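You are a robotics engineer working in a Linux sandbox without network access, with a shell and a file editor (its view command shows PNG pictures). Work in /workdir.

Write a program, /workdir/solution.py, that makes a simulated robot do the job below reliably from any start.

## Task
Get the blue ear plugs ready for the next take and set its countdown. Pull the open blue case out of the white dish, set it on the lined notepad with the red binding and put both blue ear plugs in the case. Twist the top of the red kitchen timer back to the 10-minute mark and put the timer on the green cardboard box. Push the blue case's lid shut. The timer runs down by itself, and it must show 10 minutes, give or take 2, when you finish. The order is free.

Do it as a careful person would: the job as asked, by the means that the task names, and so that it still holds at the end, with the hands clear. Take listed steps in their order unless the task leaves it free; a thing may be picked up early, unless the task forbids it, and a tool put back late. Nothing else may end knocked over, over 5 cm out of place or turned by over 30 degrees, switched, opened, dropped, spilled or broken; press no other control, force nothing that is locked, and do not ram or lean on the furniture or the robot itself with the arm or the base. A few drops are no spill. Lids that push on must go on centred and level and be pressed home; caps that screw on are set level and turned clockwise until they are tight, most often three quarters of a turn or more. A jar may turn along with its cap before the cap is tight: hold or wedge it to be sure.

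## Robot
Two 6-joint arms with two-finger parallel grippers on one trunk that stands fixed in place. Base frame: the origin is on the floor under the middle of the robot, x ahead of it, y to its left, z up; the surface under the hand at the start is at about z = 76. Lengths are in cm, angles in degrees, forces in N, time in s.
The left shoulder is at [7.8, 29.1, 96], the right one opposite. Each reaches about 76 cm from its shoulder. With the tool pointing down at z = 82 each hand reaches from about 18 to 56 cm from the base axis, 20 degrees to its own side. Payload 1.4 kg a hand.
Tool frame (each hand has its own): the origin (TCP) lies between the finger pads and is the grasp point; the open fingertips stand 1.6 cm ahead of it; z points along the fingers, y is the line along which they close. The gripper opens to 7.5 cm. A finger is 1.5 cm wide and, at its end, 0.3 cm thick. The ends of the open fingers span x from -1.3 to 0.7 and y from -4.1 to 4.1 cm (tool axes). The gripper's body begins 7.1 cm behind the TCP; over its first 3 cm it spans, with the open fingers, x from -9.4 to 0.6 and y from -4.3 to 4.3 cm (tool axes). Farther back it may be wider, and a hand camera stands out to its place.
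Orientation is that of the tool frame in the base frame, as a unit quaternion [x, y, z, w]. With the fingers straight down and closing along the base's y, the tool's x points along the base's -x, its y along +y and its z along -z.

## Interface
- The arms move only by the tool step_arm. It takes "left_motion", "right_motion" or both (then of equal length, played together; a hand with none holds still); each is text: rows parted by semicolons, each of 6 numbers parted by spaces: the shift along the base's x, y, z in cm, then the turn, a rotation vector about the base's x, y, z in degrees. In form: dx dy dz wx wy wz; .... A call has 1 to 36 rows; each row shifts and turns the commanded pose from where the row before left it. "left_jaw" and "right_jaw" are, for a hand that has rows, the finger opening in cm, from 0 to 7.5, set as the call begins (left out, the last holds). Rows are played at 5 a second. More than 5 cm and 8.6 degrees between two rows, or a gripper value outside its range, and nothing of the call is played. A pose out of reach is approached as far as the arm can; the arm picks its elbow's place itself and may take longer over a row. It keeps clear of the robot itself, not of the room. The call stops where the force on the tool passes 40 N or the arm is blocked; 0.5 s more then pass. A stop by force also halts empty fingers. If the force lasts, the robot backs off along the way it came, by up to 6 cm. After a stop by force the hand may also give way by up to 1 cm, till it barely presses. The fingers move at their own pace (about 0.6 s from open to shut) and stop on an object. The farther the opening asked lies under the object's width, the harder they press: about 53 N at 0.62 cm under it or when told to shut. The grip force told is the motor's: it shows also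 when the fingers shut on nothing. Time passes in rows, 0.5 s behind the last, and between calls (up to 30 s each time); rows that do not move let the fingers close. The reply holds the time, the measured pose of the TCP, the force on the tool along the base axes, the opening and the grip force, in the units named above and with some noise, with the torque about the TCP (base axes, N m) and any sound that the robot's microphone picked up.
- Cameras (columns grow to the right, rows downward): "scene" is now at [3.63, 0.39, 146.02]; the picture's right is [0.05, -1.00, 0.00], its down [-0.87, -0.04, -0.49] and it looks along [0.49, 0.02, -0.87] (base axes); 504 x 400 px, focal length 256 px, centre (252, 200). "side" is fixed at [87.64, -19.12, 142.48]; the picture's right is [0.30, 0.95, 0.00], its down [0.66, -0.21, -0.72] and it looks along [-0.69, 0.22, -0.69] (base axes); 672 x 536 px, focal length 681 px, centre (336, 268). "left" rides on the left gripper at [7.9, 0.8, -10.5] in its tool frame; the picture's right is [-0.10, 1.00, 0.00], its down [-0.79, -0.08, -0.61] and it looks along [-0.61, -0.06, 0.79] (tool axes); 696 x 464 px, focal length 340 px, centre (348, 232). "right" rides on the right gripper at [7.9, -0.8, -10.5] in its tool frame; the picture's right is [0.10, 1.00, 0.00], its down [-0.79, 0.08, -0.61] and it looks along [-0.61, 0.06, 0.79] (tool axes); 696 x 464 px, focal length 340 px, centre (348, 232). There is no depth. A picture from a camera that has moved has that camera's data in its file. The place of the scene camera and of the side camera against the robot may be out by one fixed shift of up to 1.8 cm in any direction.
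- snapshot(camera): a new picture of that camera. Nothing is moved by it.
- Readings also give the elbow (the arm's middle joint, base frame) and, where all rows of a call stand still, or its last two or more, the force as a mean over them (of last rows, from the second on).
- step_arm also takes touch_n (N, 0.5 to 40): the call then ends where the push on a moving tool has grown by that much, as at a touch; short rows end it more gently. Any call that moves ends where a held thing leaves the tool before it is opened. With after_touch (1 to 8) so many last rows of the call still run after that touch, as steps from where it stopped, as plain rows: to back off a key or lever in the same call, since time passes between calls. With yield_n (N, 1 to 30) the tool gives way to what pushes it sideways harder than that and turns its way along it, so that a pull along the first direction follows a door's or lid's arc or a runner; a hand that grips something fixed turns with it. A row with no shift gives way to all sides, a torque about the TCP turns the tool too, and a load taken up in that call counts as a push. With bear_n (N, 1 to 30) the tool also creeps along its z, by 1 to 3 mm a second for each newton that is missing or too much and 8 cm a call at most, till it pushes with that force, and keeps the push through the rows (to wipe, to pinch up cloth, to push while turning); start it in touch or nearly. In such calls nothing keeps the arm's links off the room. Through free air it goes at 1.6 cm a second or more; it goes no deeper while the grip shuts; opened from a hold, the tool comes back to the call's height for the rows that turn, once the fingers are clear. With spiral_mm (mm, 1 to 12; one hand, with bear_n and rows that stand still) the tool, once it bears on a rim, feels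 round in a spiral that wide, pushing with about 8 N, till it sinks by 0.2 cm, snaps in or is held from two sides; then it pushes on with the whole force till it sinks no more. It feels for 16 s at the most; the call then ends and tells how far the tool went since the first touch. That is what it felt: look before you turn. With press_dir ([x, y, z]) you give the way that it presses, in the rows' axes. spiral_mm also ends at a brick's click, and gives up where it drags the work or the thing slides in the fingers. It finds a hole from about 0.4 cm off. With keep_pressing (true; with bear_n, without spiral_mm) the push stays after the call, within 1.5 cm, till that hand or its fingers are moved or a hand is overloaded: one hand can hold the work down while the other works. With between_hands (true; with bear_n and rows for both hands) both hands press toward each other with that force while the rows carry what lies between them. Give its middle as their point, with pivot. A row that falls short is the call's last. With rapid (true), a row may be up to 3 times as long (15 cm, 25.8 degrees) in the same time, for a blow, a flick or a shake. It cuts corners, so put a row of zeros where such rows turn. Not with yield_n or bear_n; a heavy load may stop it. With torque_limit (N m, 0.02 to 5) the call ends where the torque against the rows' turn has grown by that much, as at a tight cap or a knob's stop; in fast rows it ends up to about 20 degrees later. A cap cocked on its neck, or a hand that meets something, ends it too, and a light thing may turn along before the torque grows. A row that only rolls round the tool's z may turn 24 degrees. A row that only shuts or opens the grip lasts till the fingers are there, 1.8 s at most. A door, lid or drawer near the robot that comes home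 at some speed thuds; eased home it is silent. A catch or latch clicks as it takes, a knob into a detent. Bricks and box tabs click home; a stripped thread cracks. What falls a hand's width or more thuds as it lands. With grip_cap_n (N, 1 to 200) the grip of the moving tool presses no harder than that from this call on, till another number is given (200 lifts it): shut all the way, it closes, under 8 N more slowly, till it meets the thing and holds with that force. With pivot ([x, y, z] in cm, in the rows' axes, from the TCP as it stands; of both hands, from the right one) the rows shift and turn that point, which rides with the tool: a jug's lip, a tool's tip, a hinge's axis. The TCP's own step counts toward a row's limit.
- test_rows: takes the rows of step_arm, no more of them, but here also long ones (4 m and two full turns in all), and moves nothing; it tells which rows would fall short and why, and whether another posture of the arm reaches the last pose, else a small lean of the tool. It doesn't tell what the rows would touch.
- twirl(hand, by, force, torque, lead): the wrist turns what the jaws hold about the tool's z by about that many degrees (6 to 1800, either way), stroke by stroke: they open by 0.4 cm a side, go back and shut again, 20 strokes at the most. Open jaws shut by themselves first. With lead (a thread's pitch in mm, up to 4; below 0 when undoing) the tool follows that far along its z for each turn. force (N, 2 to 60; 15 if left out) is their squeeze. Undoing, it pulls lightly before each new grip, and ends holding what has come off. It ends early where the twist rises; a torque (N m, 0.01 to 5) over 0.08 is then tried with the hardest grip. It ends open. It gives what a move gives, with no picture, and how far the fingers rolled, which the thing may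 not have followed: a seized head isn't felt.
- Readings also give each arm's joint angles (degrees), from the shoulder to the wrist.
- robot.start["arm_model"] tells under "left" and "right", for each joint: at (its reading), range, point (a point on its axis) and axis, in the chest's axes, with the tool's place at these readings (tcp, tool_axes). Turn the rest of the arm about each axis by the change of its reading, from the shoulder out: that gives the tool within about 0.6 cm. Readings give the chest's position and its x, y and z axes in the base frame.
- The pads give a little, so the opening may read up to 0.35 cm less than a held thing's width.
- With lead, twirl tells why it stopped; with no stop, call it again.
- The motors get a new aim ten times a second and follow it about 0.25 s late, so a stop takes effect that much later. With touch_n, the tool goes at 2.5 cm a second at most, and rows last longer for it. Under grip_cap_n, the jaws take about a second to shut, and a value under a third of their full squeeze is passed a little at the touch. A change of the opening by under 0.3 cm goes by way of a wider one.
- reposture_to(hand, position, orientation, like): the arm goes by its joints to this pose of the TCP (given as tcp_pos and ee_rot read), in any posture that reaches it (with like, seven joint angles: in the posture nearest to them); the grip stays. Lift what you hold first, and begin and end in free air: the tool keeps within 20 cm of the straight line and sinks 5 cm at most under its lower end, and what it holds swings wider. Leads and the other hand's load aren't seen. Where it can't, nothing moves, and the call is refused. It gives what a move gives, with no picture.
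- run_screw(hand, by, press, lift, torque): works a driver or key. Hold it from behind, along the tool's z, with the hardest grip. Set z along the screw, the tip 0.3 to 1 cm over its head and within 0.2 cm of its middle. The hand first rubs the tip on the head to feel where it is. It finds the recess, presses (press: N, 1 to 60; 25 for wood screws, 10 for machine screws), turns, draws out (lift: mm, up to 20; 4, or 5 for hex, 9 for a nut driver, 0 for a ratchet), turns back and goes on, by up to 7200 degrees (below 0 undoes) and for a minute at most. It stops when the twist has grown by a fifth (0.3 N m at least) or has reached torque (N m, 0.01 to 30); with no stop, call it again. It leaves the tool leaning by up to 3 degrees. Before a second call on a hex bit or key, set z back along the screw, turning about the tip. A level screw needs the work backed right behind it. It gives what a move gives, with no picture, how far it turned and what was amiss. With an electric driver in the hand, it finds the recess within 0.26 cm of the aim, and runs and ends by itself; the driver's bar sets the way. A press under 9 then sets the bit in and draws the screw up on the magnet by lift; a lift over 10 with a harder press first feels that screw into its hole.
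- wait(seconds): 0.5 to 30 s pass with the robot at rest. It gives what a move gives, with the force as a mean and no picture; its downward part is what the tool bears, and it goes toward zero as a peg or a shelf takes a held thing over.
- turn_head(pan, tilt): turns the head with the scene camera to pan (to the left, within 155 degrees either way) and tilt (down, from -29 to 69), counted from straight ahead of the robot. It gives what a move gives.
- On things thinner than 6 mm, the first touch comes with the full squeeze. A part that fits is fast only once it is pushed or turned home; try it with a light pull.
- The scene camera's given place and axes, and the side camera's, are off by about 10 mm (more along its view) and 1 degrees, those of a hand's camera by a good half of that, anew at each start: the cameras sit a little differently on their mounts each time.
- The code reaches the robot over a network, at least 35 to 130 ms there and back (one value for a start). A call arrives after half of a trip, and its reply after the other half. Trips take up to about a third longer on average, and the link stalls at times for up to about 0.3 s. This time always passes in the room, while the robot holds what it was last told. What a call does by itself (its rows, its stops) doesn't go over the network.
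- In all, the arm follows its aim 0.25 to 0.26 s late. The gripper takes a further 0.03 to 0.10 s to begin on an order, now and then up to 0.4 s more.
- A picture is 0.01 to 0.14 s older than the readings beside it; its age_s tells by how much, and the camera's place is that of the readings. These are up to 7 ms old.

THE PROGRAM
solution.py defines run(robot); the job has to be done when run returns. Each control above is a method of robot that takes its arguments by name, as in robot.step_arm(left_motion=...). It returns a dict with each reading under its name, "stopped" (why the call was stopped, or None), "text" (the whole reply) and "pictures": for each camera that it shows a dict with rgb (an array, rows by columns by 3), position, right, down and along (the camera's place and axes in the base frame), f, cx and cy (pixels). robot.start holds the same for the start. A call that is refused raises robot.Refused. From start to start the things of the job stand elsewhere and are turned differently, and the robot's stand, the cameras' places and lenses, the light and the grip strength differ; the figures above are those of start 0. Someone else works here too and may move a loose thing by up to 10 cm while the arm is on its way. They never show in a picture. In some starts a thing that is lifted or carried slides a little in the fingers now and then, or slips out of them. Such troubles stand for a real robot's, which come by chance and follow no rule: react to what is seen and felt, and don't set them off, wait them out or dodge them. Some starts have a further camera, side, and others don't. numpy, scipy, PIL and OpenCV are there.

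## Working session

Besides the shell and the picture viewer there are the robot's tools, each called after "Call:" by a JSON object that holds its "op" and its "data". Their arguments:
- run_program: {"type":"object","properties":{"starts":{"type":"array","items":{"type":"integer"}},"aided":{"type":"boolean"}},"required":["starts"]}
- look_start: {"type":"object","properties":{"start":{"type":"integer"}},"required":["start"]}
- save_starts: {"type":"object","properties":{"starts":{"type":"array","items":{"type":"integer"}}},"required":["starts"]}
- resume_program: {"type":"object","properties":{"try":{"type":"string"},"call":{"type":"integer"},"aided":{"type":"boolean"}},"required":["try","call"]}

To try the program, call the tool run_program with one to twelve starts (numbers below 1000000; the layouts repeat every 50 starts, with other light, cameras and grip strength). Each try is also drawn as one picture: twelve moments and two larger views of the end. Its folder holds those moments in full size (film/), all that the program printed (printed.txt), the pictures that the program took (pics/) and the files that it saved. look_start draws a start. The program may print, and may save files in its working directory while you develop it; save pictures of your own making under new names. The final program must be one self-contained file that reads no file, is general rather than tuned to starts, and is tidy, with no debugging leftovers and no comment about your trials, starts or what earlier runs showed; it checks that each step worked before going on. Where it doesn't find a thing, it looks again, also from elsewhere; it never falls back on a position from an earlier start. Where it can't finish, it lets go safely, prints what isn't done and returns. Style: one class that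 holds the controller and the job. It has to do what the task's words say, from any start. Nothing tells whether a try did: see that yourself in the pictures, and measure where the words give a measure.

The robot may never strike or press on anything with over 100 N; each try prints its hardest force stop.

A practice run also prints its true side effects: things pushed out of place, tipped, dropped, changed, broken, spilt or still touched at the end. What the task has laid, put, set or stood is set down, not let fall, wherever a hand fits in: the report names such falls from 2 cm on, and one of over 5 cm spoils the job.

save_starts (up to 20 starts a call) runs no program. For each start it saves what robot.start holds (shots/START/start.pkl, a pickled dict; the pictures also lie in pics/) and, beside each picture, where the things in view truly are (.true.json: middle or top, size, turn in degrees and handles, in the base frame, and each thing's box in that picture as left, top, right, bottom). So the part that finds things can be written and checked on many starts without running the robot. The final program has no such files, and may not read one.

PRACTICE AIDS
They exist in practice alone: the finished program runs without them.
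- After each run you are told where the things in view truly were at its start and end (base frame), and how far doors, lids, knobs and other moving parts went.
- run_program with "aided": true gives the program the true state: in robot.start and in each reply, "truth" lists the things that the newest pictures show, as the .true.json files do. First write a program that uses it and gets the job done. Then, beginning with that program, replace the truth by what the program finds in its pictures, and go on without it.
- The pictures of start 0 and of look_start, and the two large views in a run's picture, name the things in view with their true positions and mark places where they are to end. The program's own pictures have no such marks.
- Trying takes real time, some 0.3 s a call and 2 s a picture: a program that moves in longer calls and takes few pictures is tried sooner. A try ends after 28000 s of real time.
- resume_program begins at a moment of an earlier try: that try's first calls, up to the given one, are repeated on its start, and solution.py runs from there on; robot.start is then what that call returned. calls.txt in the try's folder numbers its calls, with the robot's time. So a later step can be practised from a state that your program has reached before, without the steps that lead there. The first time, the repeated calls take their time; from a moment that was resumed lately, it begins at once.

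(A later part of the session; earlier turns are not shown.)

Call:
{"op": "run_program", "data": {"starts": [700,703,707,711,717,722,725,726,734,739,747,748], "aided": false}}

```text
start 700: the program ran to its end; ended at 208 s after 168 calls; force stops 0; side effects: none; picture: runs/038_start700/film.png
truly, at the start (base frame, cm): ear plug case middle [55.0, 9.0, 77.6], turned -90.0 degrees; test log pad middle [39.7, 21.2, 76.3], turned 83.0 degrees; two-flange ear plug middle [29.5, 0.4, 76.6], turned 156.0 degrees; two-flange ear plug middle [23.7, -9.5, 76.6], turned 108.0 degrees; dial middle [41.0, -15.0, 80.8], turned to 104.2 degrees (shut 0.0, open 355.0); kitchen timer middle [41.0, -15.0, 77.7], turned -90.0 degrees; large ear plug box middle [44.6, -25.0, 77.3], turned -10.0 degrees; ear plug case lid middle [51.7, 9.0, 80.1], turned to 120.0 degrees (shut 0.0, open 170.0); drying dish middle [55.0, 9.0, 77.2], turned -90.0 degrees; table tripod middle [55.1, -42.8, 94.2], turned -90.0 degrees; pocket camera middle [55.0, -45.1, 109.4], turned -112.0 degrees; camera swivel arm middle [55.6, -43.5, 114.3], turned to -0.0 degrees (shut -90.0, open 90.0); camera head middle [55.3, -44.6, 114.6], turned to -0.0 degrees (shut -45.0, open 45.0); mobile phone middle [50.3, -50.5, 108.4], turned -112.0 degrees; camera cable middle [66.4, -38.1, 89.2]
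truly, at the end (base frame, cm): ear plug case middle [39.7, 21.7, 77.5], turned -95.0 degrees; test log pad middle [39.7, 21.2, 76.3], turned 83.0 degrees; two-flange ear plug middle [39.6, 22.4, 77.4], turned 173.0 degrees; two-flange ear plug middle [39.5, 21.2, 77.4], turned 173.0 degrees; dial middle [44.3, -25.1, 83.4], turned to 60.2 degrees (shut 0.0, open 355.0); kitchen timer middle [44.3, -25.1, 80.3], turned -90.0 degrees; large ear plug box middle [44.6, -25.0, 77.3], turned -10.0 degrees; ear plug case lid middle [39.8, 21.7, 78.7], turned to -0.0 degrees (shut 0.0, open 170.0); mobile phone middle [50.3, -50.5, 108.4], turned -112.0 degrees; table tripod middle [55.1, -42.8, 94.2], turned -90.0 degrees; pocket camera middle [55.0, -45.1, 109.4], turned -112.0 degrees; camera head middle [55.3, -44.6, 114.6], turned to -0.0 degrees (shut -45.0, open 45.0); camera swivel arm middle [55.6, -43.5, 114.3], turned to -0.0 degrees (shut -90.0, open 90.0); demonstration ear block middle [51.5, 63.4, 78.1], turned -90.0 degrees; camera cable middle [66.4, -38.1, 89.2]
truly, parts that move: dial turns from 0 (shut) to 355 (open) degrees: 104.2 at the start, 60.2 to 104.2 on the way, 60.2 at the end; ear plug case lid turns from 0 (shut) to 170 (open) degrees: 120 at the start, -0 to 120.1 on the way, -0 at the end; camera swivel arm turns from -90 (shut) to 90 (open) degrees: -0 at the start, -0 to -0 on the way, -0 at the end; camera head turns from -45 (shut) to 45 (open) degrees: -0 at the start, -0 to -0 on the way, -0 at the end; right mouse button slides from 0 (shut) to 1 (open) mm: -0 at the start, -0 to -0 on the way, -0 at the end; ear plug case lid turns from 0 (shut) to 170 (open) degrees: 120 at the start, 120 to 120 on the way, 120 at the end; ear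 plug case lid turns from 0 (shut) to 170 (open) degrees: 26 at the start, 26 to 26 on the way, 26 at the end; ear plug case lid turns from 0 (shut) to 170 (open) degrees: 120 at the start, 120 to 120 on the way, 120 at the end
Done; the timer shows 10.1 minutes.

start 703: the program ran to its end; ended at 226 s after 172 calls; force stops 0; side effects: none; picture: runs/038_start703/film.png
truly, at the start (base frame, cm): ear plug case middle [55.0, 14.0, 77.6], turned -90.0 degrees; test log pad middle [40.1, 2.4, 76.3], turned -87.0 degrees; two-flange ear plug middle [35.6, 22.0, 76.5], turned -85.0 degrees; two-flange ear plug middle [28.7, -7.5, 76.6], turned -10.0 degrees; dial middle [41.0, -10.0, 80.8], turned to 104.2 degrees (shut 0.0, open 355.0); kitchen timer middle [41.0, -10.0, 77.7], turned -90.0 degrees; large ear plug box middle [66.4, -6.9, 77.3], turned -84.0 degrees; ear plug case lid middle [51.7, 14.0, 80.1], turned to 120.0 degrees (shut 0.0, open 170.0); drying dish middle [55.0, 14.0, 77.2], turned -90.0 degrees; table tripod middle [55.1, -37.8, 94.2], turned -90.0 degrees; pocket camera middle [55.0, -40.1, 109.4], turned -112.0 degrees; camera swivel arm middle [55.6, -38.5, 114.3], turned to -0.0 degrees (shut -90.0, open 90.0); camera head middle [55.3, -39.6, 114.6], turned to -0.0 degrees (shut -45.0, open 45.0)
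truly, at the end (base frame, cm): ear plug case middle [40.6, 2.1, 77.5], turned -132.0 degrees; test log pad middle [40.1, 2.4, 76.3], turned -87.0 degrees; two-flange ear plug middle [40.1, 1.5, 77.4], turned -45.0 degrees; two-flange ear plug middle [41.0, 2.5, 77.4], turned 134.0 degrees; dial middle [66.2, -7.1, 83.4], turned to 57.3 degrees (shut 0.0, open 355.0); kitchen timer middle [66.2, -7.1, 80.3], turned -103.0 degrees; large ear plug box middle [66.4, -6.9, 77.3], turned -84.0 degrees; ear plug case lid middle [40.6, 2.1, 78.7], turned to -0.0 degrees (shut 0.0, open 170.0); mobile phone middle [50.3, -45.5, 108.4], turned -112.0 degrees; table tripod middle [55.1, -37.8, 94.2], turned -90.0 degrees; pocket camera middle [55.0, -40.1, 109.4], turned -112.0 degrees; camera head middle [55.3, -39.6, 114.6], turned to -0.0 degrees (shut -45.0, open 45.0); camera swivel arm middle [55.6, -38.5, 114.3], turned to -0.0 degrees (shut -90.0, open 90.0); demonstration ear block middle [51.5, 68.4, 78.1], turned -90.0 degrees; camera cable middle [66.4, -33.1, 89.2]
truly, parts that move: dial turns from 0 (shut) to 355 (open) degrees: 104.2 at the start, 57.3 to 104.2 on the way, 57.3 at the end; ear plug case lid turns from 0 (shut) to 170 (open) degrees: 120 at the start, -0 to 120.1 on the way, -0 at the end; camera swivel arm turns from -90 (shut) to 90 (open) degrees: -0 at the start, -0 to -0 on the way, -0 at the end; camera head turns from -45 (shut) to 45 (open) degrees: -0 at the start, -0 to -0 on the way, -0 at the end; right mouse button slides from 0 (shut) to 1 (open) mm: -0 at the start, -0 to -0 on the way, -0 at the end; ear plug case lid turns from 0 (shut) to 170 (open) degrees: 120 at the start, 120 to 120 on the way, 120 at the end; ear plug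 case lid turns from 0 (shut) to 170 (open) degrees: 26 at the start, 26 to 26 on the way, 26 at the end; ear plug case lid turns from 0 (shut) to 170 (open) degrees: 120 at the start, 120 to 120 on the way, 120 at the end
Setback: the timer is no longer where it was
Done; the timer shows 9.5 minutes.

start 707: the program ran to its end; ended at 219 s after 159 calls; force stops 0; side effects: none; picture: runs/038_start707/film.png
truly, at the start (base frame, cm): ear plug case middle [53.7, 17.0, 77.6], turned -45.0 degrees; test log pad middle [35.2, 12.6, 76.3], turned 114.0 degrees; two-flange ear plug middle [42.7, -3.3, 76.6], turned 158.0 degrees; two-flange ear plug middle [35.5, -13.1, 76.6], turned 2.0 degrees; dial middle [60.8, -9.9, 80.8], turned to 104.2 degrees (shut 0.0, open 355.0); kitchen timer middle [60.8, -9.9, 77.7], turned -45.0 degrees; large ear plug box middle [64.9, 1.7, 77.3], turned -147.0 degrees; ear plug case lid middle [51.4, 14.7, 80.1], turned to 120.0 degrees (shut 0.0, open 170.0); drying dish middle [53.7, 17.0, 77.2], turned -45.0 degrees
truly, at the end (base frame, cm): ear plug case middle [35.4, 12.3, 77.5], turned -121.0 degrees; test log pad middle [35.2, 12.6, 76.3], turned 114.0 degrees; two-flange ear plug middle [35.0, 11.8, 77.4], turned 138.0 degrees; two-flange ear plug middle [35.5, 12.8, 77.4], turned -40.0 degrees; dial middle [65.0, 1.6, 83.4], turned to 57.3 degrees (shut 0.0, open 355.0); kitchen timer middle [65.0, 1.6, 80.3], turned -25.0 degrees; large ear plug box middle [65.0, 1.7, 77.3], turned -147.0 degrees; ear plug case lid middle [35.4, 12.3, 78.7], turned to -0.0 degrees (shut 0.0, open 170.0); demonstration ear block middle [12.8, 53.0, 78.1], turned -45.0 degrees
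truly, parts that move: dial turns from 0 (shut) to 355 (open) degrees: 104.2 at the start, 57.3 to 104.2 on the way, 57.3 at the end; ear plug case lid turns from 0 (shut) to 170 (open) degrees: 120 at the start, -0 to 120.1 on the way, -0 at the end; ear plug case lid turns from 0 (shut) to 170 (open) degrees: 120 at the start, 120 to 120 on the way, 120 at the end; ear plug case lid turns from 0 (shut) to 170 (open) degrees: 26 at the start, 26 to 26 on the way, 26 at the end; right mouse button slides from 0 (shut) to 1 (open) mm: -0 at the start, -0 to -0 on the way, -0 at the end; left mouse button slides from 0 (shut) to 1 (open) mm: -0 at the start, -0 to -0 on the way, -0 at the end; mouse wheel turns from 0 (shut) to 360 (open) degrees: -0 at the start, -0 to -0 on the way, -0 at the end; ear plug case lid turns from 0 (shut) to 170 (open) degrees: 120 at the start, 120 to 120 on the way, 120 at the end
Done; the timer shows 9.5 minutes.

start 711: the program ran to its end; ended at 237 s after 174 calls; force stops 0; side effects: none; picture: runs/038_start711/film.png
truly, at the start (base frame, cm): ear plug case middle [60.0, 4.0, 77.6], turned -90.0 degrees; test log pad middle [47.0, 6.1, 76.3], turned 171.0 degrees; two-flange ear plug middle [26.7, 1.1, 76.5], turned 44.0 degrees; two-flange ear plug middle [43.9, -6.9, 76.6], turned 114.0 degrees; dial middle [46.0, -20.0, 80.8], turned to 104.2 degrees (shut 0.0, open 355.0); kitchen timer middle [46.0, -20.0, 77.7], turned -90.0 degrees; large ear plug box middle [59.7, -17.3, 77.3], turned 178.0 degrees; ear plug case lid middle [56.7, 4.0, 80.1], turned to 120.0 degrees (shut 0.0, open 170.0); drying dish middle [60.0, 4.0, 77.2], turned -90.0 degrees
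truly, at the end (base frame, cm): ear plug case middle [45.3, 8.4, 77.5], turned -119.0 degrees; test log pad middle [47.0, 6.1, 76.3], turned 171.0 degrees; two-flange ear plug middle [44.9, 7.7, 77.4], turned -29.0 degrees; two-flange ear plug middle [45.4, 8.8, 77.4], turned -25.0 degrees; dial middle [59.6, -17.4, 83.4], turned to 59.0 degrees (shut 0.0, open 355.0); kitchen timer middle [59.6, -17.4, 80.3], turned -90.0 degrees; large ear plug box middle [59.8, -17.3, 77.3], turned 178.0 degrees; ear plug case lid middle [45.3, 8.4, 78.7], turned to -0.0 degrees (shut 0.0, open 170.0); mobile phone middle [55.3, -55.4, 108.4], turned -112.0 degrees; table tripod middle [60.1, -47.7, 94.2], turned -90.0 degrees; pocket camera middle [60.0, -50.1, 109.4], turned -112.0 degrees; camera head middle [60.3, -49.5, 114.6], turned to -0.0 degrees (shut -45.0, open 45.0); camera swivel arm middle [60.6, -48.5, 114.3], turned to -0.0 degrees (shut -90.0, open 90.0); demonstration ear block middle [56.5, 58.4, 78.1], turned -90.0 degrees
truly, parts that move: dial turns from 0 (shut) to 355 (open) degrees: 104.2 at the start, 59 to 104.2 on the way, 59 at the end; ear plug case lid turns from 0 (shut) to 170 (open) degrees: 120 at the start, -0 to 120.1 on the way, -0 at the end; camera head turns from -45 (shut) to 45 (open) degrees: -0 at the start, -0 to -0 on the way, -0 at the end; camera swivel arm turns from -90 (shut) to 90 (open) degrees: -0 at the start, -0 to -0 on the way, -0 at the end; ear plug case lid turns from 0 (shut) to 170 (open) degrees: 120 at the start, 120 to 120 on the way, 120 at the end; ear plug case lid turns from 0 (shut) to 170 (open) degrees: 26 at the start, 26 to 26 on the way, 26 at the end; right mouse button slides from 0 (shut) to 1 (open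) mm: -0 at the start, -0 to -0 on the way, -0 at the end; ear plug case lid turns from 0 (shut) to 170 (open) degrees: 120 at the start, 120 to 120 on the way, 120 at the end
Done; the timer shows 9.9 minutes.

start 717: the program ran to its end; ended at 273 s after 160 calls; force stops 0; side effects: none; picture: runs/038_start717/film.png
truly, at the start (base frame, cm): ear plug case middle [55.0, 4.0, 77.6], turned -90.0 degrees; test log pad middle [32.3, -2.4, 76.3], turned 178.0 degrees; two-flange ear plug middle [26.5, 15.8, 76.6], turned 125.0 degrees; two-flange ear plug middle [20.9, 2.6, 76.6], turned 167.0 degrees; dial middle [41.0, -20.0, 80.8], turned to 104.2 degrees (shut 0.0, open 355.0); kitchen timer middle [41.0, -20.0, 77.7], turned -90.0 degrees; large ear plug box middle [51.9, -15.7, 77.3], turned 92.0 degrees; ear plug case lid middle [51.7, 4.0, 80.1], turned to 120.0 degrees (shut 0.0, open 170.0); drying dish middle [55.0, 4.0, 77.2], turned -90.0 degrees; table tripod middle [55.1, -47.7, 94.2], turned -90.0 degrees
truly, at the end (base frame, cm): ear plug case middle [34.1, -1.5, 77.5], turned -132.0 degrees; test log pad middle [32.3, -2.4, 76.3], turned 178.0 degrees; two-flange ear plug middle [34.5, -1.4, 77.4], turned 135.0 degrees; two-flange ear plug middle [20.9, 2.6, 76.6], turned 167.0 degrees; dial middle [51.8, -15.7, 83.4], turned to 59.5 degrees (shut 0.0, open 355.0); kitchen timer middle [51.8, -15.7, 80.3], turned -80.0 degrees; large ear plug box middle [51.9, -15.7, 77.3], turned 92.0 degrees; ear plug case lid middle [31.7, 0.7, 80.0], turned to 120.1 degrees (shut 0.0, open 170.0); mobile phone middle [50.3, -55.4, 108.4], turned -112.0 degrees; table tripod middle [55.1, -47.7, 94.2], turned -90.0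 degrees; pocket camera middle [55.0, -50.1, 109.4], turned -112.0 degrees; camera head middle [55.3, -49.5, 114.6], turned to -0.0 degrees (shut -45.0, open 45.0); camera swivel arm middle [55.6, -48.5, 114.3], turned to -0.0 degrees (shut -90.0, open 90.0); demonstration ear block middle [51.5, 58.4, 78.1], turned -90.0 degrees; camera cable middle [66.4, -43.1, 89.2]
truly, parts that move: dial turns from 0 (shut) to 355 (open) degrees: 104.2 at the start, 59.5 to 104.2 on the way, 59.5 at the end; ear plug case lid turns from 0 (shut) to 170 (open) degrees: 120 at the start, 120 to 120.1 on the way, 120.1 at the end; camera swivel arm turns from -90 (shut) to 90 (open) degrees: -0 at the start, -0 to -0 on the way, -0 at the end; right mouse button slides from 0 (shut) to 1 (open) mm: -0 at the start, -0 to -0 on the way, -0 at the end; camera head turns from -45 (shut) to 45 (open) degrees: -0 at the start, -0 to -0 on the way, -0 at the end; mouse wheel turns from 0 (shut) to 360 (open) degrees: -0 at the start, -0 to -0 on the way, -0 at the end; ear plug case lid turns from 0 (shut) to 170 (open) degrees: 120 at the start, 120 to 120 on the way, 120 at the end; ear plug case lid turns from 0 (shut) to 170 (open) degrees: 26 at the start, 26 to 26 on the way, 26 at the end
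Setback: the plug is no longer where it was
Setback: the plug is no longer where it was
Setback: the plug is no longer where it was
Setback: the plug is no longer where it was
Setback: the plug is no longer where it was
Setback: the plug is no longer where it was
Setback: the plug is no longer where it was
Setback: the plug is no longer where it was
Not done: the plugs are not both in the case, which is left open

start 722: the program ran to its end; ended at 173 s after 141 calls; force stops 0; side effects: none; picture: runs/038_start722/film.png
truly, at the start (base frame, cm): ear plug case middle [50.0, 14.0, 77.6], turned -90.0 degrees; test log pad middle [36.3, 6.3, 76.3], turned 179.0 degrees; two-flange ear plug middle [35.0, 26.0, 76.6], turned 130.0 degrees; two-flange ear plug middle [22.1, 15.2, 76.6], turned 173.0 degrees; dial middle [36.0, -10.0, 80.8], turned to 104.2 degrees (shut 0.0, open 355.0); kitchen timer middle [36.0, -10.0, 77.7], turned -90.0 degrees; large ear plug box middle [51.3, -14.4, 77.3], turned -167.0 degrees; ear plug case lid middle [46.7, 14.0, 80.1], turned to 120.0 degrees (shut 0.0, open 170.0); drying dish middle [50.0, 14.0, 77.2], turned -90.0 degrees; table tripod middle [50.1, -37.7, 94.2], turned -90.0 degrees; pocket camera middle [50.0, -40.1, 109.4], turned -112.0 degrees; camera swivel arm middle [50.6, -38.5, 114.3], turned to -0.0 degrees (shut -90.0, open 90.0); camera head middle [50.3, -39.5, 114.6], turned to -0.0 degrees (shut -45.0, open 45.0); mobile phone middle [45.3, -45.4, 108.4], turned -112.0 degrees; camera cable middle [61.4, -33.1, 89.2]; right mouse button middle [64.8, -20.4, 78.5], slid to -0.0 (shut 0.0, open 0.1)
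truly, at the end (base frame, cm): ear plug case middle [36.7, 6.4, 77.5], turned -129.0 degrees; test log pad middle [36.3, 6.3, 76.3], turned 179.0 degrees; two-flange ear plug middle [37.1, 6.6, 77.4], turned 139.0 degrees; two-flange ear plug middle [36.3, 5.8, 77.4], turned 141.0 degrees; dial middle [51.2, -14.7, 83.4], turned to 59.0 degrees (shut 0.0, open 355.0); kitchen timer middle [51.2, -14.7, 80.3], turned -90.0 degrees; large ear plug box middle [51.3, -14.4, 77.3], turned -167.0 degrees; ear plug case lid middle [36.8, 6.3, 78.7], turned to -0.0 degrees (shut 0.0, open 170.0); mobile phone middle [45.3, -45.4, 108.4], turned -112.0 degrees; table tripod middle [50.1, -37.7, 94.2], turned -90.0 degrees; pocket camera middle [50.0, -40.1, 109.4], turned -112.0 degrees; camera head middle [50.3, -39.5, 114.6], turned to -0.0 degrees (shut -45.0, open 45.0); camera swivel arm middle [50.6, -38.5, 114.3], turned to -0.0 degrees (shut -90.0, open 90.0); demonstration ear block middle [46.5, 68.4, 78.1], turned -90.0 degrees; camera cable middle [61.4, -33.1, 89.2]; laptop lid middle [70.4, -44.8, 96.6], turned to 113.5 degrees (shut 0.0, open 135.0)
truly, parts that move: dial turns from 0 (shut) to 355 (open) degrees: 104.2 at the start, 59 to 104.2 on the way, 59 at the end; ear plug case lid turns from 0 (shut) to 170 (open) degrees: 120 at the start, -0 to 121.1 on the way, -0 at the end; camera swivel arm turns from -90 (shut) to 90 (open) degrees: -0 at the start, -0 to -0 on the way, -0 at the end; camera head turns from -45 (shut) to 45 (open) degrees: -0 at the start, -0 to -0 on the way, -0 at the end; right mouse button slides from 0 (shut) to 1 (open) mm: -0 at the start, -0 to -0 on the way, -0 at the end; laptop lid turns from 0 (shut) to 135 (open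) degrees: 113.5 at the start, 113.5 to 113.5 on the way, 113.5 at the end; ear plug case lid turns from 0 (shut) to 170 (open) degrees: 120 at the start, 120 to 120 on the way, 120 at the end; ear plug case lid turns from 0 (shut) to 170 (open) degrees: 26 at the start, 26 to 26 on the way, 26 at the end
Done; the timer shows 9.9 minutes.

start 725: the program ran to its end; ended at 192 s after 158 calls; force stops 0; side effects: none; picture: runs/038_start725/film.png
truly, at the start (base frame, cm): ear plug case middle [50.0, 9.0, 77.6], turned -90.0 degrees; test log pad middle [35.1, 4.5, 76.3], turned -7.0 degrees; two-flange ear plug middle [21.8, 7.4, 76.6], turned -17.0 degrees; two-flange ear plug middle [25.5, 4.2, 76.6], turned 6.0 degrees; dial middle [36.0, -15.0, 80.8], turned to 104.2 degrees (shut 0.0, open 355.0); kitchen timer middle [36.0, -15.0, 77.7], turned -90.0 degrees; large ear plug box middle [56.2, -10.2, 77.3], turned 95.0 degrees; ear plug case lid middle [46.7, 9.0, 80.1], turned to 120.0 degrees (shut 0.0, open 170.0); drying dish middle [50.0, 9.0, 77.2], turned -90.0 degrees; table tripod middle [50.1, -42.8, 94.2], turned -90.0 degrees; pocket camera middle [50.0, -45.1, 109.4], turned -112.0 degrees; camera record button middle [51.7, -45.0, 107.6], slid to -0.0 (shut 0.0, open 0.1); camera swivel arm middle [50.6, -43.5, 114.3], turned to -0.0 degrees (shut -90.0, open 90.0); camera head middle [50.3, -44.6, 114.6], turned to -0.0 degrees (shut -45.0, open 45.0); camera power button middle [51.2, -46.3, 107.6], slid to -0.0 (shut 0.0, open 0.1); small camera plug middle [52.7, -46.2, 105.9], turned -112.0 degrees
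truly, at the end (base frame, cm): ear plug case middle [37.6, 7.8, 77.5], turned -143.0 degrees; test log pad middle [35.1, 4.5, 76.3], turned -7.0 degrees; two-flange ear plug middle [37.0, 7.3, 77.4], turned -52.0 degrees; two-flange ear plug middle [37.9, 8.1, 77.4], turned -57.0 degrees; dial middle [55.9, -10.3, 83.4], turned to 58.9 degrees (shut 0.0, open 355.0); kitchen timer middle [55.9, -10.3, 80.3], turned -80.0 degrees; large ear plug box middle [56.2, -10.2, 77.3], turned 95.0 degrees; ear plug case lid middle [37.7, 7.7, 78.7], turned to -0.0 degrees (shut 0.0, open 170.0); mobile phone middle [45.3, -50.5, 108.4], turned -112.0 degrees; table tripod middle [50.1, -42.8, 94.2], turned -90.0 degrees; pocket camera middle [50.0, -45.1, 109.4], turned -112.0 degrees; camera power button middle [51.2, -46.3, 107.6], slid to -0.0 (shut 0.0, open 0.1); camera record button middle [51.7, -45.0, 107.6], slid to -0.0 (shut 0.0, open 0.1); small camera plug middle [52.7, -46.2, 105.9], turned -112.0 degrees; camera head middle [50.3, -44.6, 114.6], turned to -0.0 degrees (shut -45.0, open 45.0); camera swivel arm middle [50.6, -43.5, 114.3], turned to -0.0 degrees (shut -90.0, open 90.0)
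truly, parts that move: dial turns from 0 (shut) to 355 (open) degrees: 104.2 at the start, 58.9 to 104.2 on the way, 58.9 at the end; ear plug case lid turns from 0 (shut) to 170 (open) degrees: 120 at the start, -0 to 120.3 on the way, -0 at the end; camera record button slides from 0 (shut) to 1 (open) mm: -0 at the start, -0 to -0 on the way, -0 at the end; camera swivel arm turns from -90 (shut) to 90 (open) degrees: -0 at the start, -0 to -0 on the way, -0 at the end; camera head turns from -45 (shut) to 45 (open) degrees: -0 at the start, -0 to -0 on the way, -0 at the end; camera power button slides from 0 (shut) to 1 (open) mm: -0 at the start, -0 to -0 on the way, -0 at the end; right mouse button slides from 0 (shut) to 1 (open) mm: -0 at the start, -0 to -0 on the way, -0 at the end; slash key slides from 0 (shut) to 1 (open) mm: -0 at the start, -0 to -0 on the way, -0 at the end
Done; the timer shows 9.8 minutes.

start 726: the program ran to its end; ended at 206 s after 176 calls; force stops 0; side effects: none; picture: runs/038_start726/film.png
truly, at the start (base frame, cm): ear plug case middle [50.0, 14.0, 77.6], turned -90.0 degrees; test log pad middle [24.3, 16.8, 76.3], turned -99.0 degrees; two-flange ear plug middle [22.4, 6.5, 76.6], turned 81.0 degrees; two-flange ear plug middle [25.5, -2.0, 76.6], turned -28.0 degrees; dial middle [36.0, -10.0, 80.8], turned to 104.2 degrees (shut 0.0, open 355.0); kitchen timer middle [36.0, -10.0, 77.7], turned -90.0 degrees; large ear plug box middle [57.1, -6.2, 77.3], turned -74.0 degrees; ear plug case lid middle [46.7, 14.0, 80.1], turned to 120.0 degrees (shut 0.0, open 170.0); drying dish middle [50.0, 14.0, 77.2], turned -90.0 degrees; table tripod middle [50.1, -37.7, 94.2], turned -90.0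 degrees; pocket camera middle [50.0, -40.1, 109.4], turned -112.0 degrees; camera swivel arm middle [50.6, -38.5, 114.3], turned to -0.0 degrees (shut -90.0, open 90.0); camera cable middle [61.4, -33.1, 89.2]; camera head middle [50.3, -39.5, 114.6], turned to -0.0 degrees (shut -45.0, open 45.0); mobile phone middle [45.3, -45.4, 108.4], turned -112.0 degrees; right mouse button middle [64.8, -20.4, 78.5], slid to -0.0 (shut 0.0, open 0.1)
truly, at the end (base frame, cm): ear plug case middle [28.6, 18.6, 77.5], turned -130.0 degrees; test log pad middle [24.3, 16.8, 76.3], turned -99.0 degrees; two-flange ear plug middle [28.0, 17.9, 77.4], turned -41.0 degrees; two-flange ear plug middle [28.4, 18.9, 77.4], turned -35.0 degrees; dial middle [57.0, -6.1, 83.4], turned to 60.1 degrees (shut 0.0, open 355.0); kitchen timer middle [57.0, -6.1, 80.3], turned -90.0 degrees; large ear plug box middle [57.1, -6.2, 77.3], turned -74.0 degrees; ear plug case lid middle [28.6, 18.5, 78.7], turned to -0.0 degrees (shut 0.0, open 170.0); mobile phone middle [45.3, -45.4, 108.4], turned -112.0 degrees; table tripod middle [50.1, -37.7, 94.2], turned -90.0 degrees; pocket camera middle [50.0, -40.1, 109.4], turned -112.0 degrees; camera head middle [50.3, -39.5, 114.6], turned to -0.0 degrees (shut -45.0, open 45.0); camera swivel arm middle [50.6, -38.5, 114.3], turned to -0.0 degrees (shut -90.0, open 90.0); demonstration ear block middle [46.5, 68.4, 78.1], turned -90.0 degrees; camera cable middle [61.4, -33.1, 89.2]; laptop lid middle [70.4, -44.8, 96.6], turned to 113.5 degrees (shut 0.0, open 135.0)
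truly, parts that move: dial turns from 0 (shut) to 355 (open) degrees: 104.2 at the start, 60.1 to 104.2 on the way, 60.1 at the end; ear plug case lid turns from 0 (shut) to 170 (open) degrees: 120 at the start, -0 to 120.3 on the way, -0 at the end; camera swivel arm turns from -90 (shut) to 90 (open) degrees: -0 at the start, -0 to -0 on the way, -0 at the end; camera head turns from -45 (shut) to 45 (open) degrees: -0 at the start, -0 to -0 on the way, -0 at the end; right mouse button slides from 0 (shut) to 1 (open) mm: -0 at the start, -0 to -0 on the way, -0 at the end; laptop lid turns from 0 (shut) to 135 (open) degrees: 113.5 at the start, 113.5 to 113.5 on the way, 113.5 at the end; ear plug case lid turns from 0 (shut) to 170 (open) degrees: 120 at the start, 120 to 120 on the way, 120 at the end; ear plug case lid turns from 0 (shut) to 170 (open) degrees: 26 at the start, 26 to 26 on the way, 26 at the end
Done; the timer shows 10.1 minutes.

start 734: the program ran to its end; ended at 199 s after 166 calls; force stops 0; side effects: none; picture: runs/038_start734/film.png
truly, at the start (base frame, cm): ear plug case middle [60.0, 14.0, 77.6], turned -90.0 degrees; test log pad middle [44.4, 11.8, 76.3], turned -90.0 degrees; two-flange ear plug middle [34.5, 23.1, 76.6], turned 63.0 degrees; two-flange ear plug middle [39.5, 3.6, 76.6], turned 123.0 degrees; dial middle [46.0, -10.0, 80.8], turned to 104.3 degrees (shut 0.0, open 355.0); kitchen timer middle [46.0, -10.0, 77.7], turned -90.0 degrees; large ear plug box middle [61.9, -11.2, 77.3], turned -106.0 degrees; ear plug case lid middle [56.7, 14.0, 80.1], turned to 120.0 degrees (shut 0.0, open 170.0); drying dish middle [60.0, 14.0, 77.2], turned -90.0 degrees
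truly, at the end (base frame, cm): ear plug case middle [46.0, 13.7, 77.5], turned -110.0 degrees; test log pad middle [44.4, 11.8, 76.3], turned -90.0 degrees; two-flange ear plug middle [45.8, 12.9, 77.4], turned -16.0 degrees; two-flange ear plug middle [46.2, 14.0, 77.4], turned 155.0 degrees; dial middle [61.9, -11.2, 83.4], turned to 59.0 degrees (shut 0.0, open 355.0); kitchen timer middle [61.9, -11.2, 80.3], turned -77.0 degrees; large ear plug box middle [61.9, -11.2, 77.3], turned -106.0 degrees; ear plug case lid middle [46.1, 13.6, 78.7], turned to -0.0 degrees (shut 0.0, open 170.0); mobile phone middle [55.3, -45.5, 108.4], turned -112.0 degrees; table tripod middle [60.1, -37.8, 94.2], turned -90.0 degrees; pocket camera middle [60.0, -40.1, 109.4], turned -112.0 degrees; camera head middle [60.3, -39.6, 114.6], turned to -0.0 degrees (shut -45.0, open 45.0); camera swivel arm middle [60.6, -38.5, 114.3], turned to -0.0 degrees (shut -90.0, open 90.0); demonstration ear block middle [56.5, 68.4, 78.1], turned -90.0 degrees
truly, parts that move: dial turns from 0 (shut) to 355 (open) degrees: 104.3 at the start, 59 to 104.3 on the way, 59 at the end; ear plug case lid turns from 0 (shut) to 170 (open) degrees: 120 at the start, -0 to 120.1 on the way, -0 at the end; camera swivel arm turns from -90 (shut) to 90 (open) degrees: -0 at the start, -0 to -0 on the way, -0 at the end; camera head turns from -45 (shut) to 45 (open) degrees: -0 at the start, -0 to -0 on the way, -0 at the end; ear plug case lid turns from 0 (shut) to 170 (open) degrees: 120 at the start, 120 to 120 on the way, 120 at the end; right mouse button slides from 0 (shut) to 1 (open) mm: -0 at the start, -0 to -0 on the way, -0 at the end; ear plug case lid turns from 0 (shut) to 170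 (open) degrees: 26 at the start, 26 to 26 on the way, 26 at the end; ear plug case lid turns from 0 (shut) to 170 (open) degrees: 120 at the start, 120 to 120 on the way, 120 at the end
Setback: the timer is no longer where it was
Done; the timer shows 9.9 minutes.

start 739: the program ran to its end; ended at 210 s after 178 calls; force stops 0; side effects: none; picture: runs/038_start739/film.png
truly, at the start (base frame, cm): ear plug case middle [55.0, 9.0, 77.6], turned -90.0 degrees; test log pad middle [38.3, 3.7, 76.3], turned -171.0 degrees; two-flange ear plug middle [25.6, 4.1, 76.6], turned -131.0 degrees; two-flange ear plug middle [20.1, 5.9, 76.6], turned -17.0 degrees; dial middle [41.0, -15.0, 80.8], turned to 104.2 degrees (shut 0.0, open 355.0); kitchen timer middle [41.0, -15.0, 77.7], turned -90.0 degrees; large ear plug box middle [57.1, -11.5, 77.3], turned 141.0 degrees; ear plug case lid middle [51.7, 9.0, 80.1], turned to 120.0 degrees (shut 0.0, open 170.0); drying dish middle [55.0, 9.0, 77.2], turned -90.0 degrees; table tripod middle [55.1, -42.8, 94.2], turned -90.0 degrees; pocket camera middle [55.0, -45.1, 109.4], turned -112.0 degrees; camera swivel arm middle [55.6, -43.5, 114.3], turned to -0.0 degrees (shut -90.0, open 90.0); camera head middle [55.3, -44.6, 114.6], turned to -0.0 degrees (shut -45.0, open 45.0); mobile phone middle [50.3, -50.5, 108.4], turned -112.0 degrees; camera cable middle [66.4, -38.1, 89.2]; right mouse button middle [69.8, -25.4, 78.5], slid to -0.0 (shut 0.0, open 0.1)
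truly, at the end (base frame, cm): ear plug case middle [40.3, 3.7, 77.5], turned -118.0 degrees; test log pad middle [38.3, 3.7, 76.3], turned -171.0 degrees; two-flange ear plug middle [40.6, 4.1, 77.4], turned 152.0 degrees; two-flange ear plug middle [39.8, 3.3, 77.4], turned -36.0 degrees; dial middle [56.5, -11.5, 83.4], turned to 59.9 degrees (shut 0.0, open 355.0); kitchen timer middle [56.5, -11.5, 80.3], turned -79.0 degrees; large ear plug box middle [57.2, -11.5, 77.3], turned 141.0 degrees; ear plug case lid middle [40.3, 3.7, 78.7], turned to -0.0 degrees (shut 0.0, open 170.0); mobile phone middle [50.3, -50.5, 108.4], turned -112.0 degrees; table tripod middle [55.1, -42.8, 94.2], turned -90.0 degrees; pocket camera middle [55.0, -45.1, 109.4], turned -112.0 degrees; camera head middle [55.3, -44.6, 114.6], turned to -0.0 degrees (shut -45.0, open 45.0); camera swivel arm middle [55.6, -43.5, 114.3], turned to -0.0 degrees (shut -90.0, open 90.0); demonstration ear block middle [51.5, 63.4, 78.1], turned -90.0 degrees; camera cable middle [66.4, -38.1, 89.2]
truly, parts that move: dial turns from 0 (shut) to 355 (open) degrees: 104.2 at the start, 59.9 to 104.2 on the way, 59.9 at the end; ear plug case lid turns from 0 (shut) to 170 (open) degrees: 120 at the start, -0 to 120.4 on the way, -0 at the end; camera swivel arm turns from -90 (shut) to 90 (open) degrees: -0 at the start, -0 to -0 on the way, -0 at the end; camera head turns from -45 (shut) to 45 (open) degrees: -0 at the start, -0 to -0 on the way, -0 at the end; right mouse button slides from 0 (shut) to 1 (open) mm: -0 at the start, -0 to -0 on the way, -0 at the end; ear plug case lid turns from 0 (shut) to 170 (open) degrees: 120 at the start, 120 to 120 on the way, 120 at the end; ear plug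 case lid turns from 0 (shut) to 170 (open) degrees: 26 at the start, 26 to 26 on the way, 26 at the end; ear plug case lid turns from 0 (shut) to 170 (open) degrees: 120 at the start, 120 to 120 on the way, 120 at the end
Done; the timer shows 10.0 minutes.

start 747: the program ran to its end; ended at 196 s after 149 calls; force stops 0; side effects: none; picture: runs/038_start747/film.png
truly, at the start (base frame, cm): ear plug case middle [50.0, 9.0, 77.6], turned -90.0 degrees; test log pad middle [32.8, 5.8, 76.3], turned 176.0 degrees; two-flange ear plug middle [26.1, 18.4, 76.6], turned -28.0 degrees; two-flange ear plug middle [18.3, 10.2, 76.6], turned 33.0 degrees; dial middle [36.0, -15.0, 80.8], turned to 104.2 degrees (shut 0.0, open 355.0); kitchen timer middle [36.0, -15.0, 77.7], turned -90.0 degrees; large ear plug box middle [54.4, -13.3, 77.3], turned -20.0 degrees; ear plug case lid middle [46.7, 9.0, 80.1], turned to 120.0 degrees (shut 0.0, open 170.0); drying dish middle [50.0, 9.0, 77.2], turned -90.0 degrees; table tripod middle [50.1, -42.8, 94.2], turned -90.0 degrees; pocket camera middle [50.0, -45.1, 109.4], turned -112.0 degrees; camera swivel arm middle [50.6, -43.5, 114.3], turned to -0.0 degrees (shut -90.0, open 90.0); camera head middle [50.3, -44.6, 114.6], turned to -0.0 degrees (shut -45.0, open 45.0); camera cable middle [61.4, -38.1, 89.2]; mobile phone middle [45.3, -50.5, 108.4], turned -112.0 degrees; right mouse button middle [64.8, -25.4, 78.5], slid to -0.0 (shut 0.0, open 0.1)
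truly, at the end (base frame, cm): ear plug case middle [34.8, 3.8, 77.5], turned -126.0 degrees; test log pad middle [32.8, 5.8, 76.3], turned 176.0 degrees; two-flange ear plug middle [35.0, 3.9, 77.4], turned -35.0 degrees; two-flange ear plug middle [34.1, 3.4, 77.6], turned -60.0 degrees; dial middle [54.2, -13.4, 83.4], turned to 58.2 degrees (shut 0.0, open 355.0); kitchen timer middle [54.2, -13.5, 80.3], turned -86.0 degrees; large ear plug box middle [54.4, -13.3, 77.3], turned -20.0 degrees; ear plug case lid middle [34.9, 3.8, 78.7], turned to -0.0 degrees (shut 0.0, open 170.0); mobile phone middle [45.3, -50.5, 108.4], turned -112.0 degrees; table tripod middle [50.1, -42.8, 94.2], turned -90.0 degrees; pocket camera middle [50.0, -45.1, 109.4], turned -112.0 degrees; camera head middle [50.3, -44.6, 114.6], turned to -0.0 degrees (shut -45.0, open 45.0); camera swivel arm middle [50.6, -43.5, 114.3], turned to -0.0 degrees (shut -90.0, open 90.0); demonstration ear block middle [46.5, 63.4, 78.1], turned -90.0 degrees; camera cable middle [61.4, -38.1, 89.2]; laptop lid middle [70.3, -49.8, 96.6], turned to 113.5 degrees (shut 0.0, open 135.0)
truly, parts that move: dial turns from 0 (shut) to 355 (open) degrees: 104.2 at the start, 58.2 to 104.2 on the way, 58.2 at the end; ear plug case lid turns from 0 (shut) to 170 (open) degrees: 120 at the start, -0 to 120.2 on the way, -0 at the end; camera swivel arm turns from -90 (shut) to 90 (open) degrees: -0 at the start, -0 to -0 on the way, -0 at the end; camera head turns from -45 (shut) to 45 (open) degrees: -0 at the start, -0 to -0 on the way, -0 at the end; right mouse button slides from 0 (shut) to 1 (open) mm: -0 at the start, -0 to -0 on the way, -0 at the end; laptop lid turns from 0 (shut) to 135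 (open) degrees: 113.5 at the start, 113.5 to 113.5 on the way, 113.5 at the end; ear plug case lid turns from 0 (shut) to 170 (open) degrees: 120 at the start, 120 to 120 on the way, 120 at the end; ear plug case lid turns from 0 (shut) to 170 (open) degrees: 26 at the start, 26 to 26 on the way, 26 at the end
Setback: the timer is not to be seen where it was
Done; the timer shows 9.8 minutes.

start 748: the program ran to its end; ended at 251 s after 204 calls; force stops 0; side effects: none; picture: runs/038_start748/film.png
truly, at the start (base frame, cm): ear plug case middle [55.0, 4.0, 77.6], turned -90.0 degrees; test log pad middle [32.4, 11.8, 76.3], turned -126.0 degrees; two-flange ear plug middle [22.0, -2.4, 76.6], turned -43.0 degrees; two-flange ear plug middle [36.6, -6.5, 76.6], turned -158.0 degrees; dial middle [41.0, -20.0, 80.8], turned to 104.2 degrees (shut 0.0, open 355.0); kitchen timer middle [41.0, -20.0, 77.7], turned -90.0 degrees; large ear plug box middle [56.9, -14.0, 77.3], turned 59.0 degrees; ear plug case lid middle [51.7, 4.0, 80.1], turned to 120.0 degrees (shut 0.0, open 170.0); drying dish middle [55.0, 4.0, 77.2], turned -90.0 degrees; table tripod middle [55.1, -47.7, 94.2], turned -90.0 degrees
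truly, at the end (base frame, cm): ear plug case middle [32.8, 12.9, 77.5], turned -125.0 degrees; test log pad middle [32.4, 11.8, 76.3], turned -125.0 degrees; two-flange ear plug middle [32.5, 12.1, 77.4], turned -31.0 degrees; two-flange ear plug middle [32.9, 13.0, 77.4], turned 139.0 degrees; dial middle [56.6, -14.3, 83.4], turned to 55.8 degrees (shut 0.0, open 355.0); kitchen timer middle [56.6, -14.3, 80.3], turned -112.0 degrees; large ear plug box middle [56.9, -14.0, 77.3], turned 59.0 degrees; ear plug case lid middle [32.8, 12.8, 78.7], turned to -0.0 degrees (shut 0.0, open 170.0); mobile phone middle [50.3, -55.4, 108.4], turned -112.0 degrees; table tripod middle [55.1, -47.7, 94.2], turned -90.0 degrees; pocket camera middle [55.0, -50.1, 109.4], turned -112.0 degrees; camera head middle [55.3, -49.5, 114.6], turned to -0.0 degrees (shut -45.0, open 45.0); camera swivel arm middle [55.6, -48.5, 114.3], turned to -0.0 degrees (shut -90.0, open 90.0); demonstration ear block middle [51.5, 58.4, 78.1], turned -90.0 degrees; camera cable middle [66.4, -43.1, 89.2]
truly, parts that move: dial turns from 0 (shut) to 355 (open) degrees: 104.2 at the start, 55.8 to 104.2 on the way, 55.8 at the end; ear plug case lid turns from 0 (shut) to 170 (open) degrees: 120 at the start, -0 to 120.3 on the way, -0 at the end; right mouse button slides from 0 (shut) to 1 (open) mm: -0 at the start, -0 to -0 on the way, -0 at the end; mouse wheel turns from 0 (shut) to 360 (open) degrees: -0 at the start, -0 to -0 on the way, -0 at the end; camera head turns from -45 (shut) to 45 (open) degrees: -0 at the start, -0 to -0 on the way, -0 at the end; camera swivel arm turns from -90 (shut) to 90 (open) degrees: -0 at the start, -0 to -0 on the way, -0 at the end; ear plug case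 lid turns from 0 (shut) to 170 (open) degrees: 120 at the start, 120 to 120 on the way, 120 at the end; ear plug case lid turns from 0 (shut) to 170 (open) degrees: 26 at the start, 26 to 26 on the way, 26 at the end
Setback: the timer is no longer where it was
Setback: the timer has slid in the fingers
Setback: the right hand did not get there: stopped in row 1 (right hand): the held thing left the tool; the commanded pose is now the measured one
Done; the timer shows 9.3 minutes.
```

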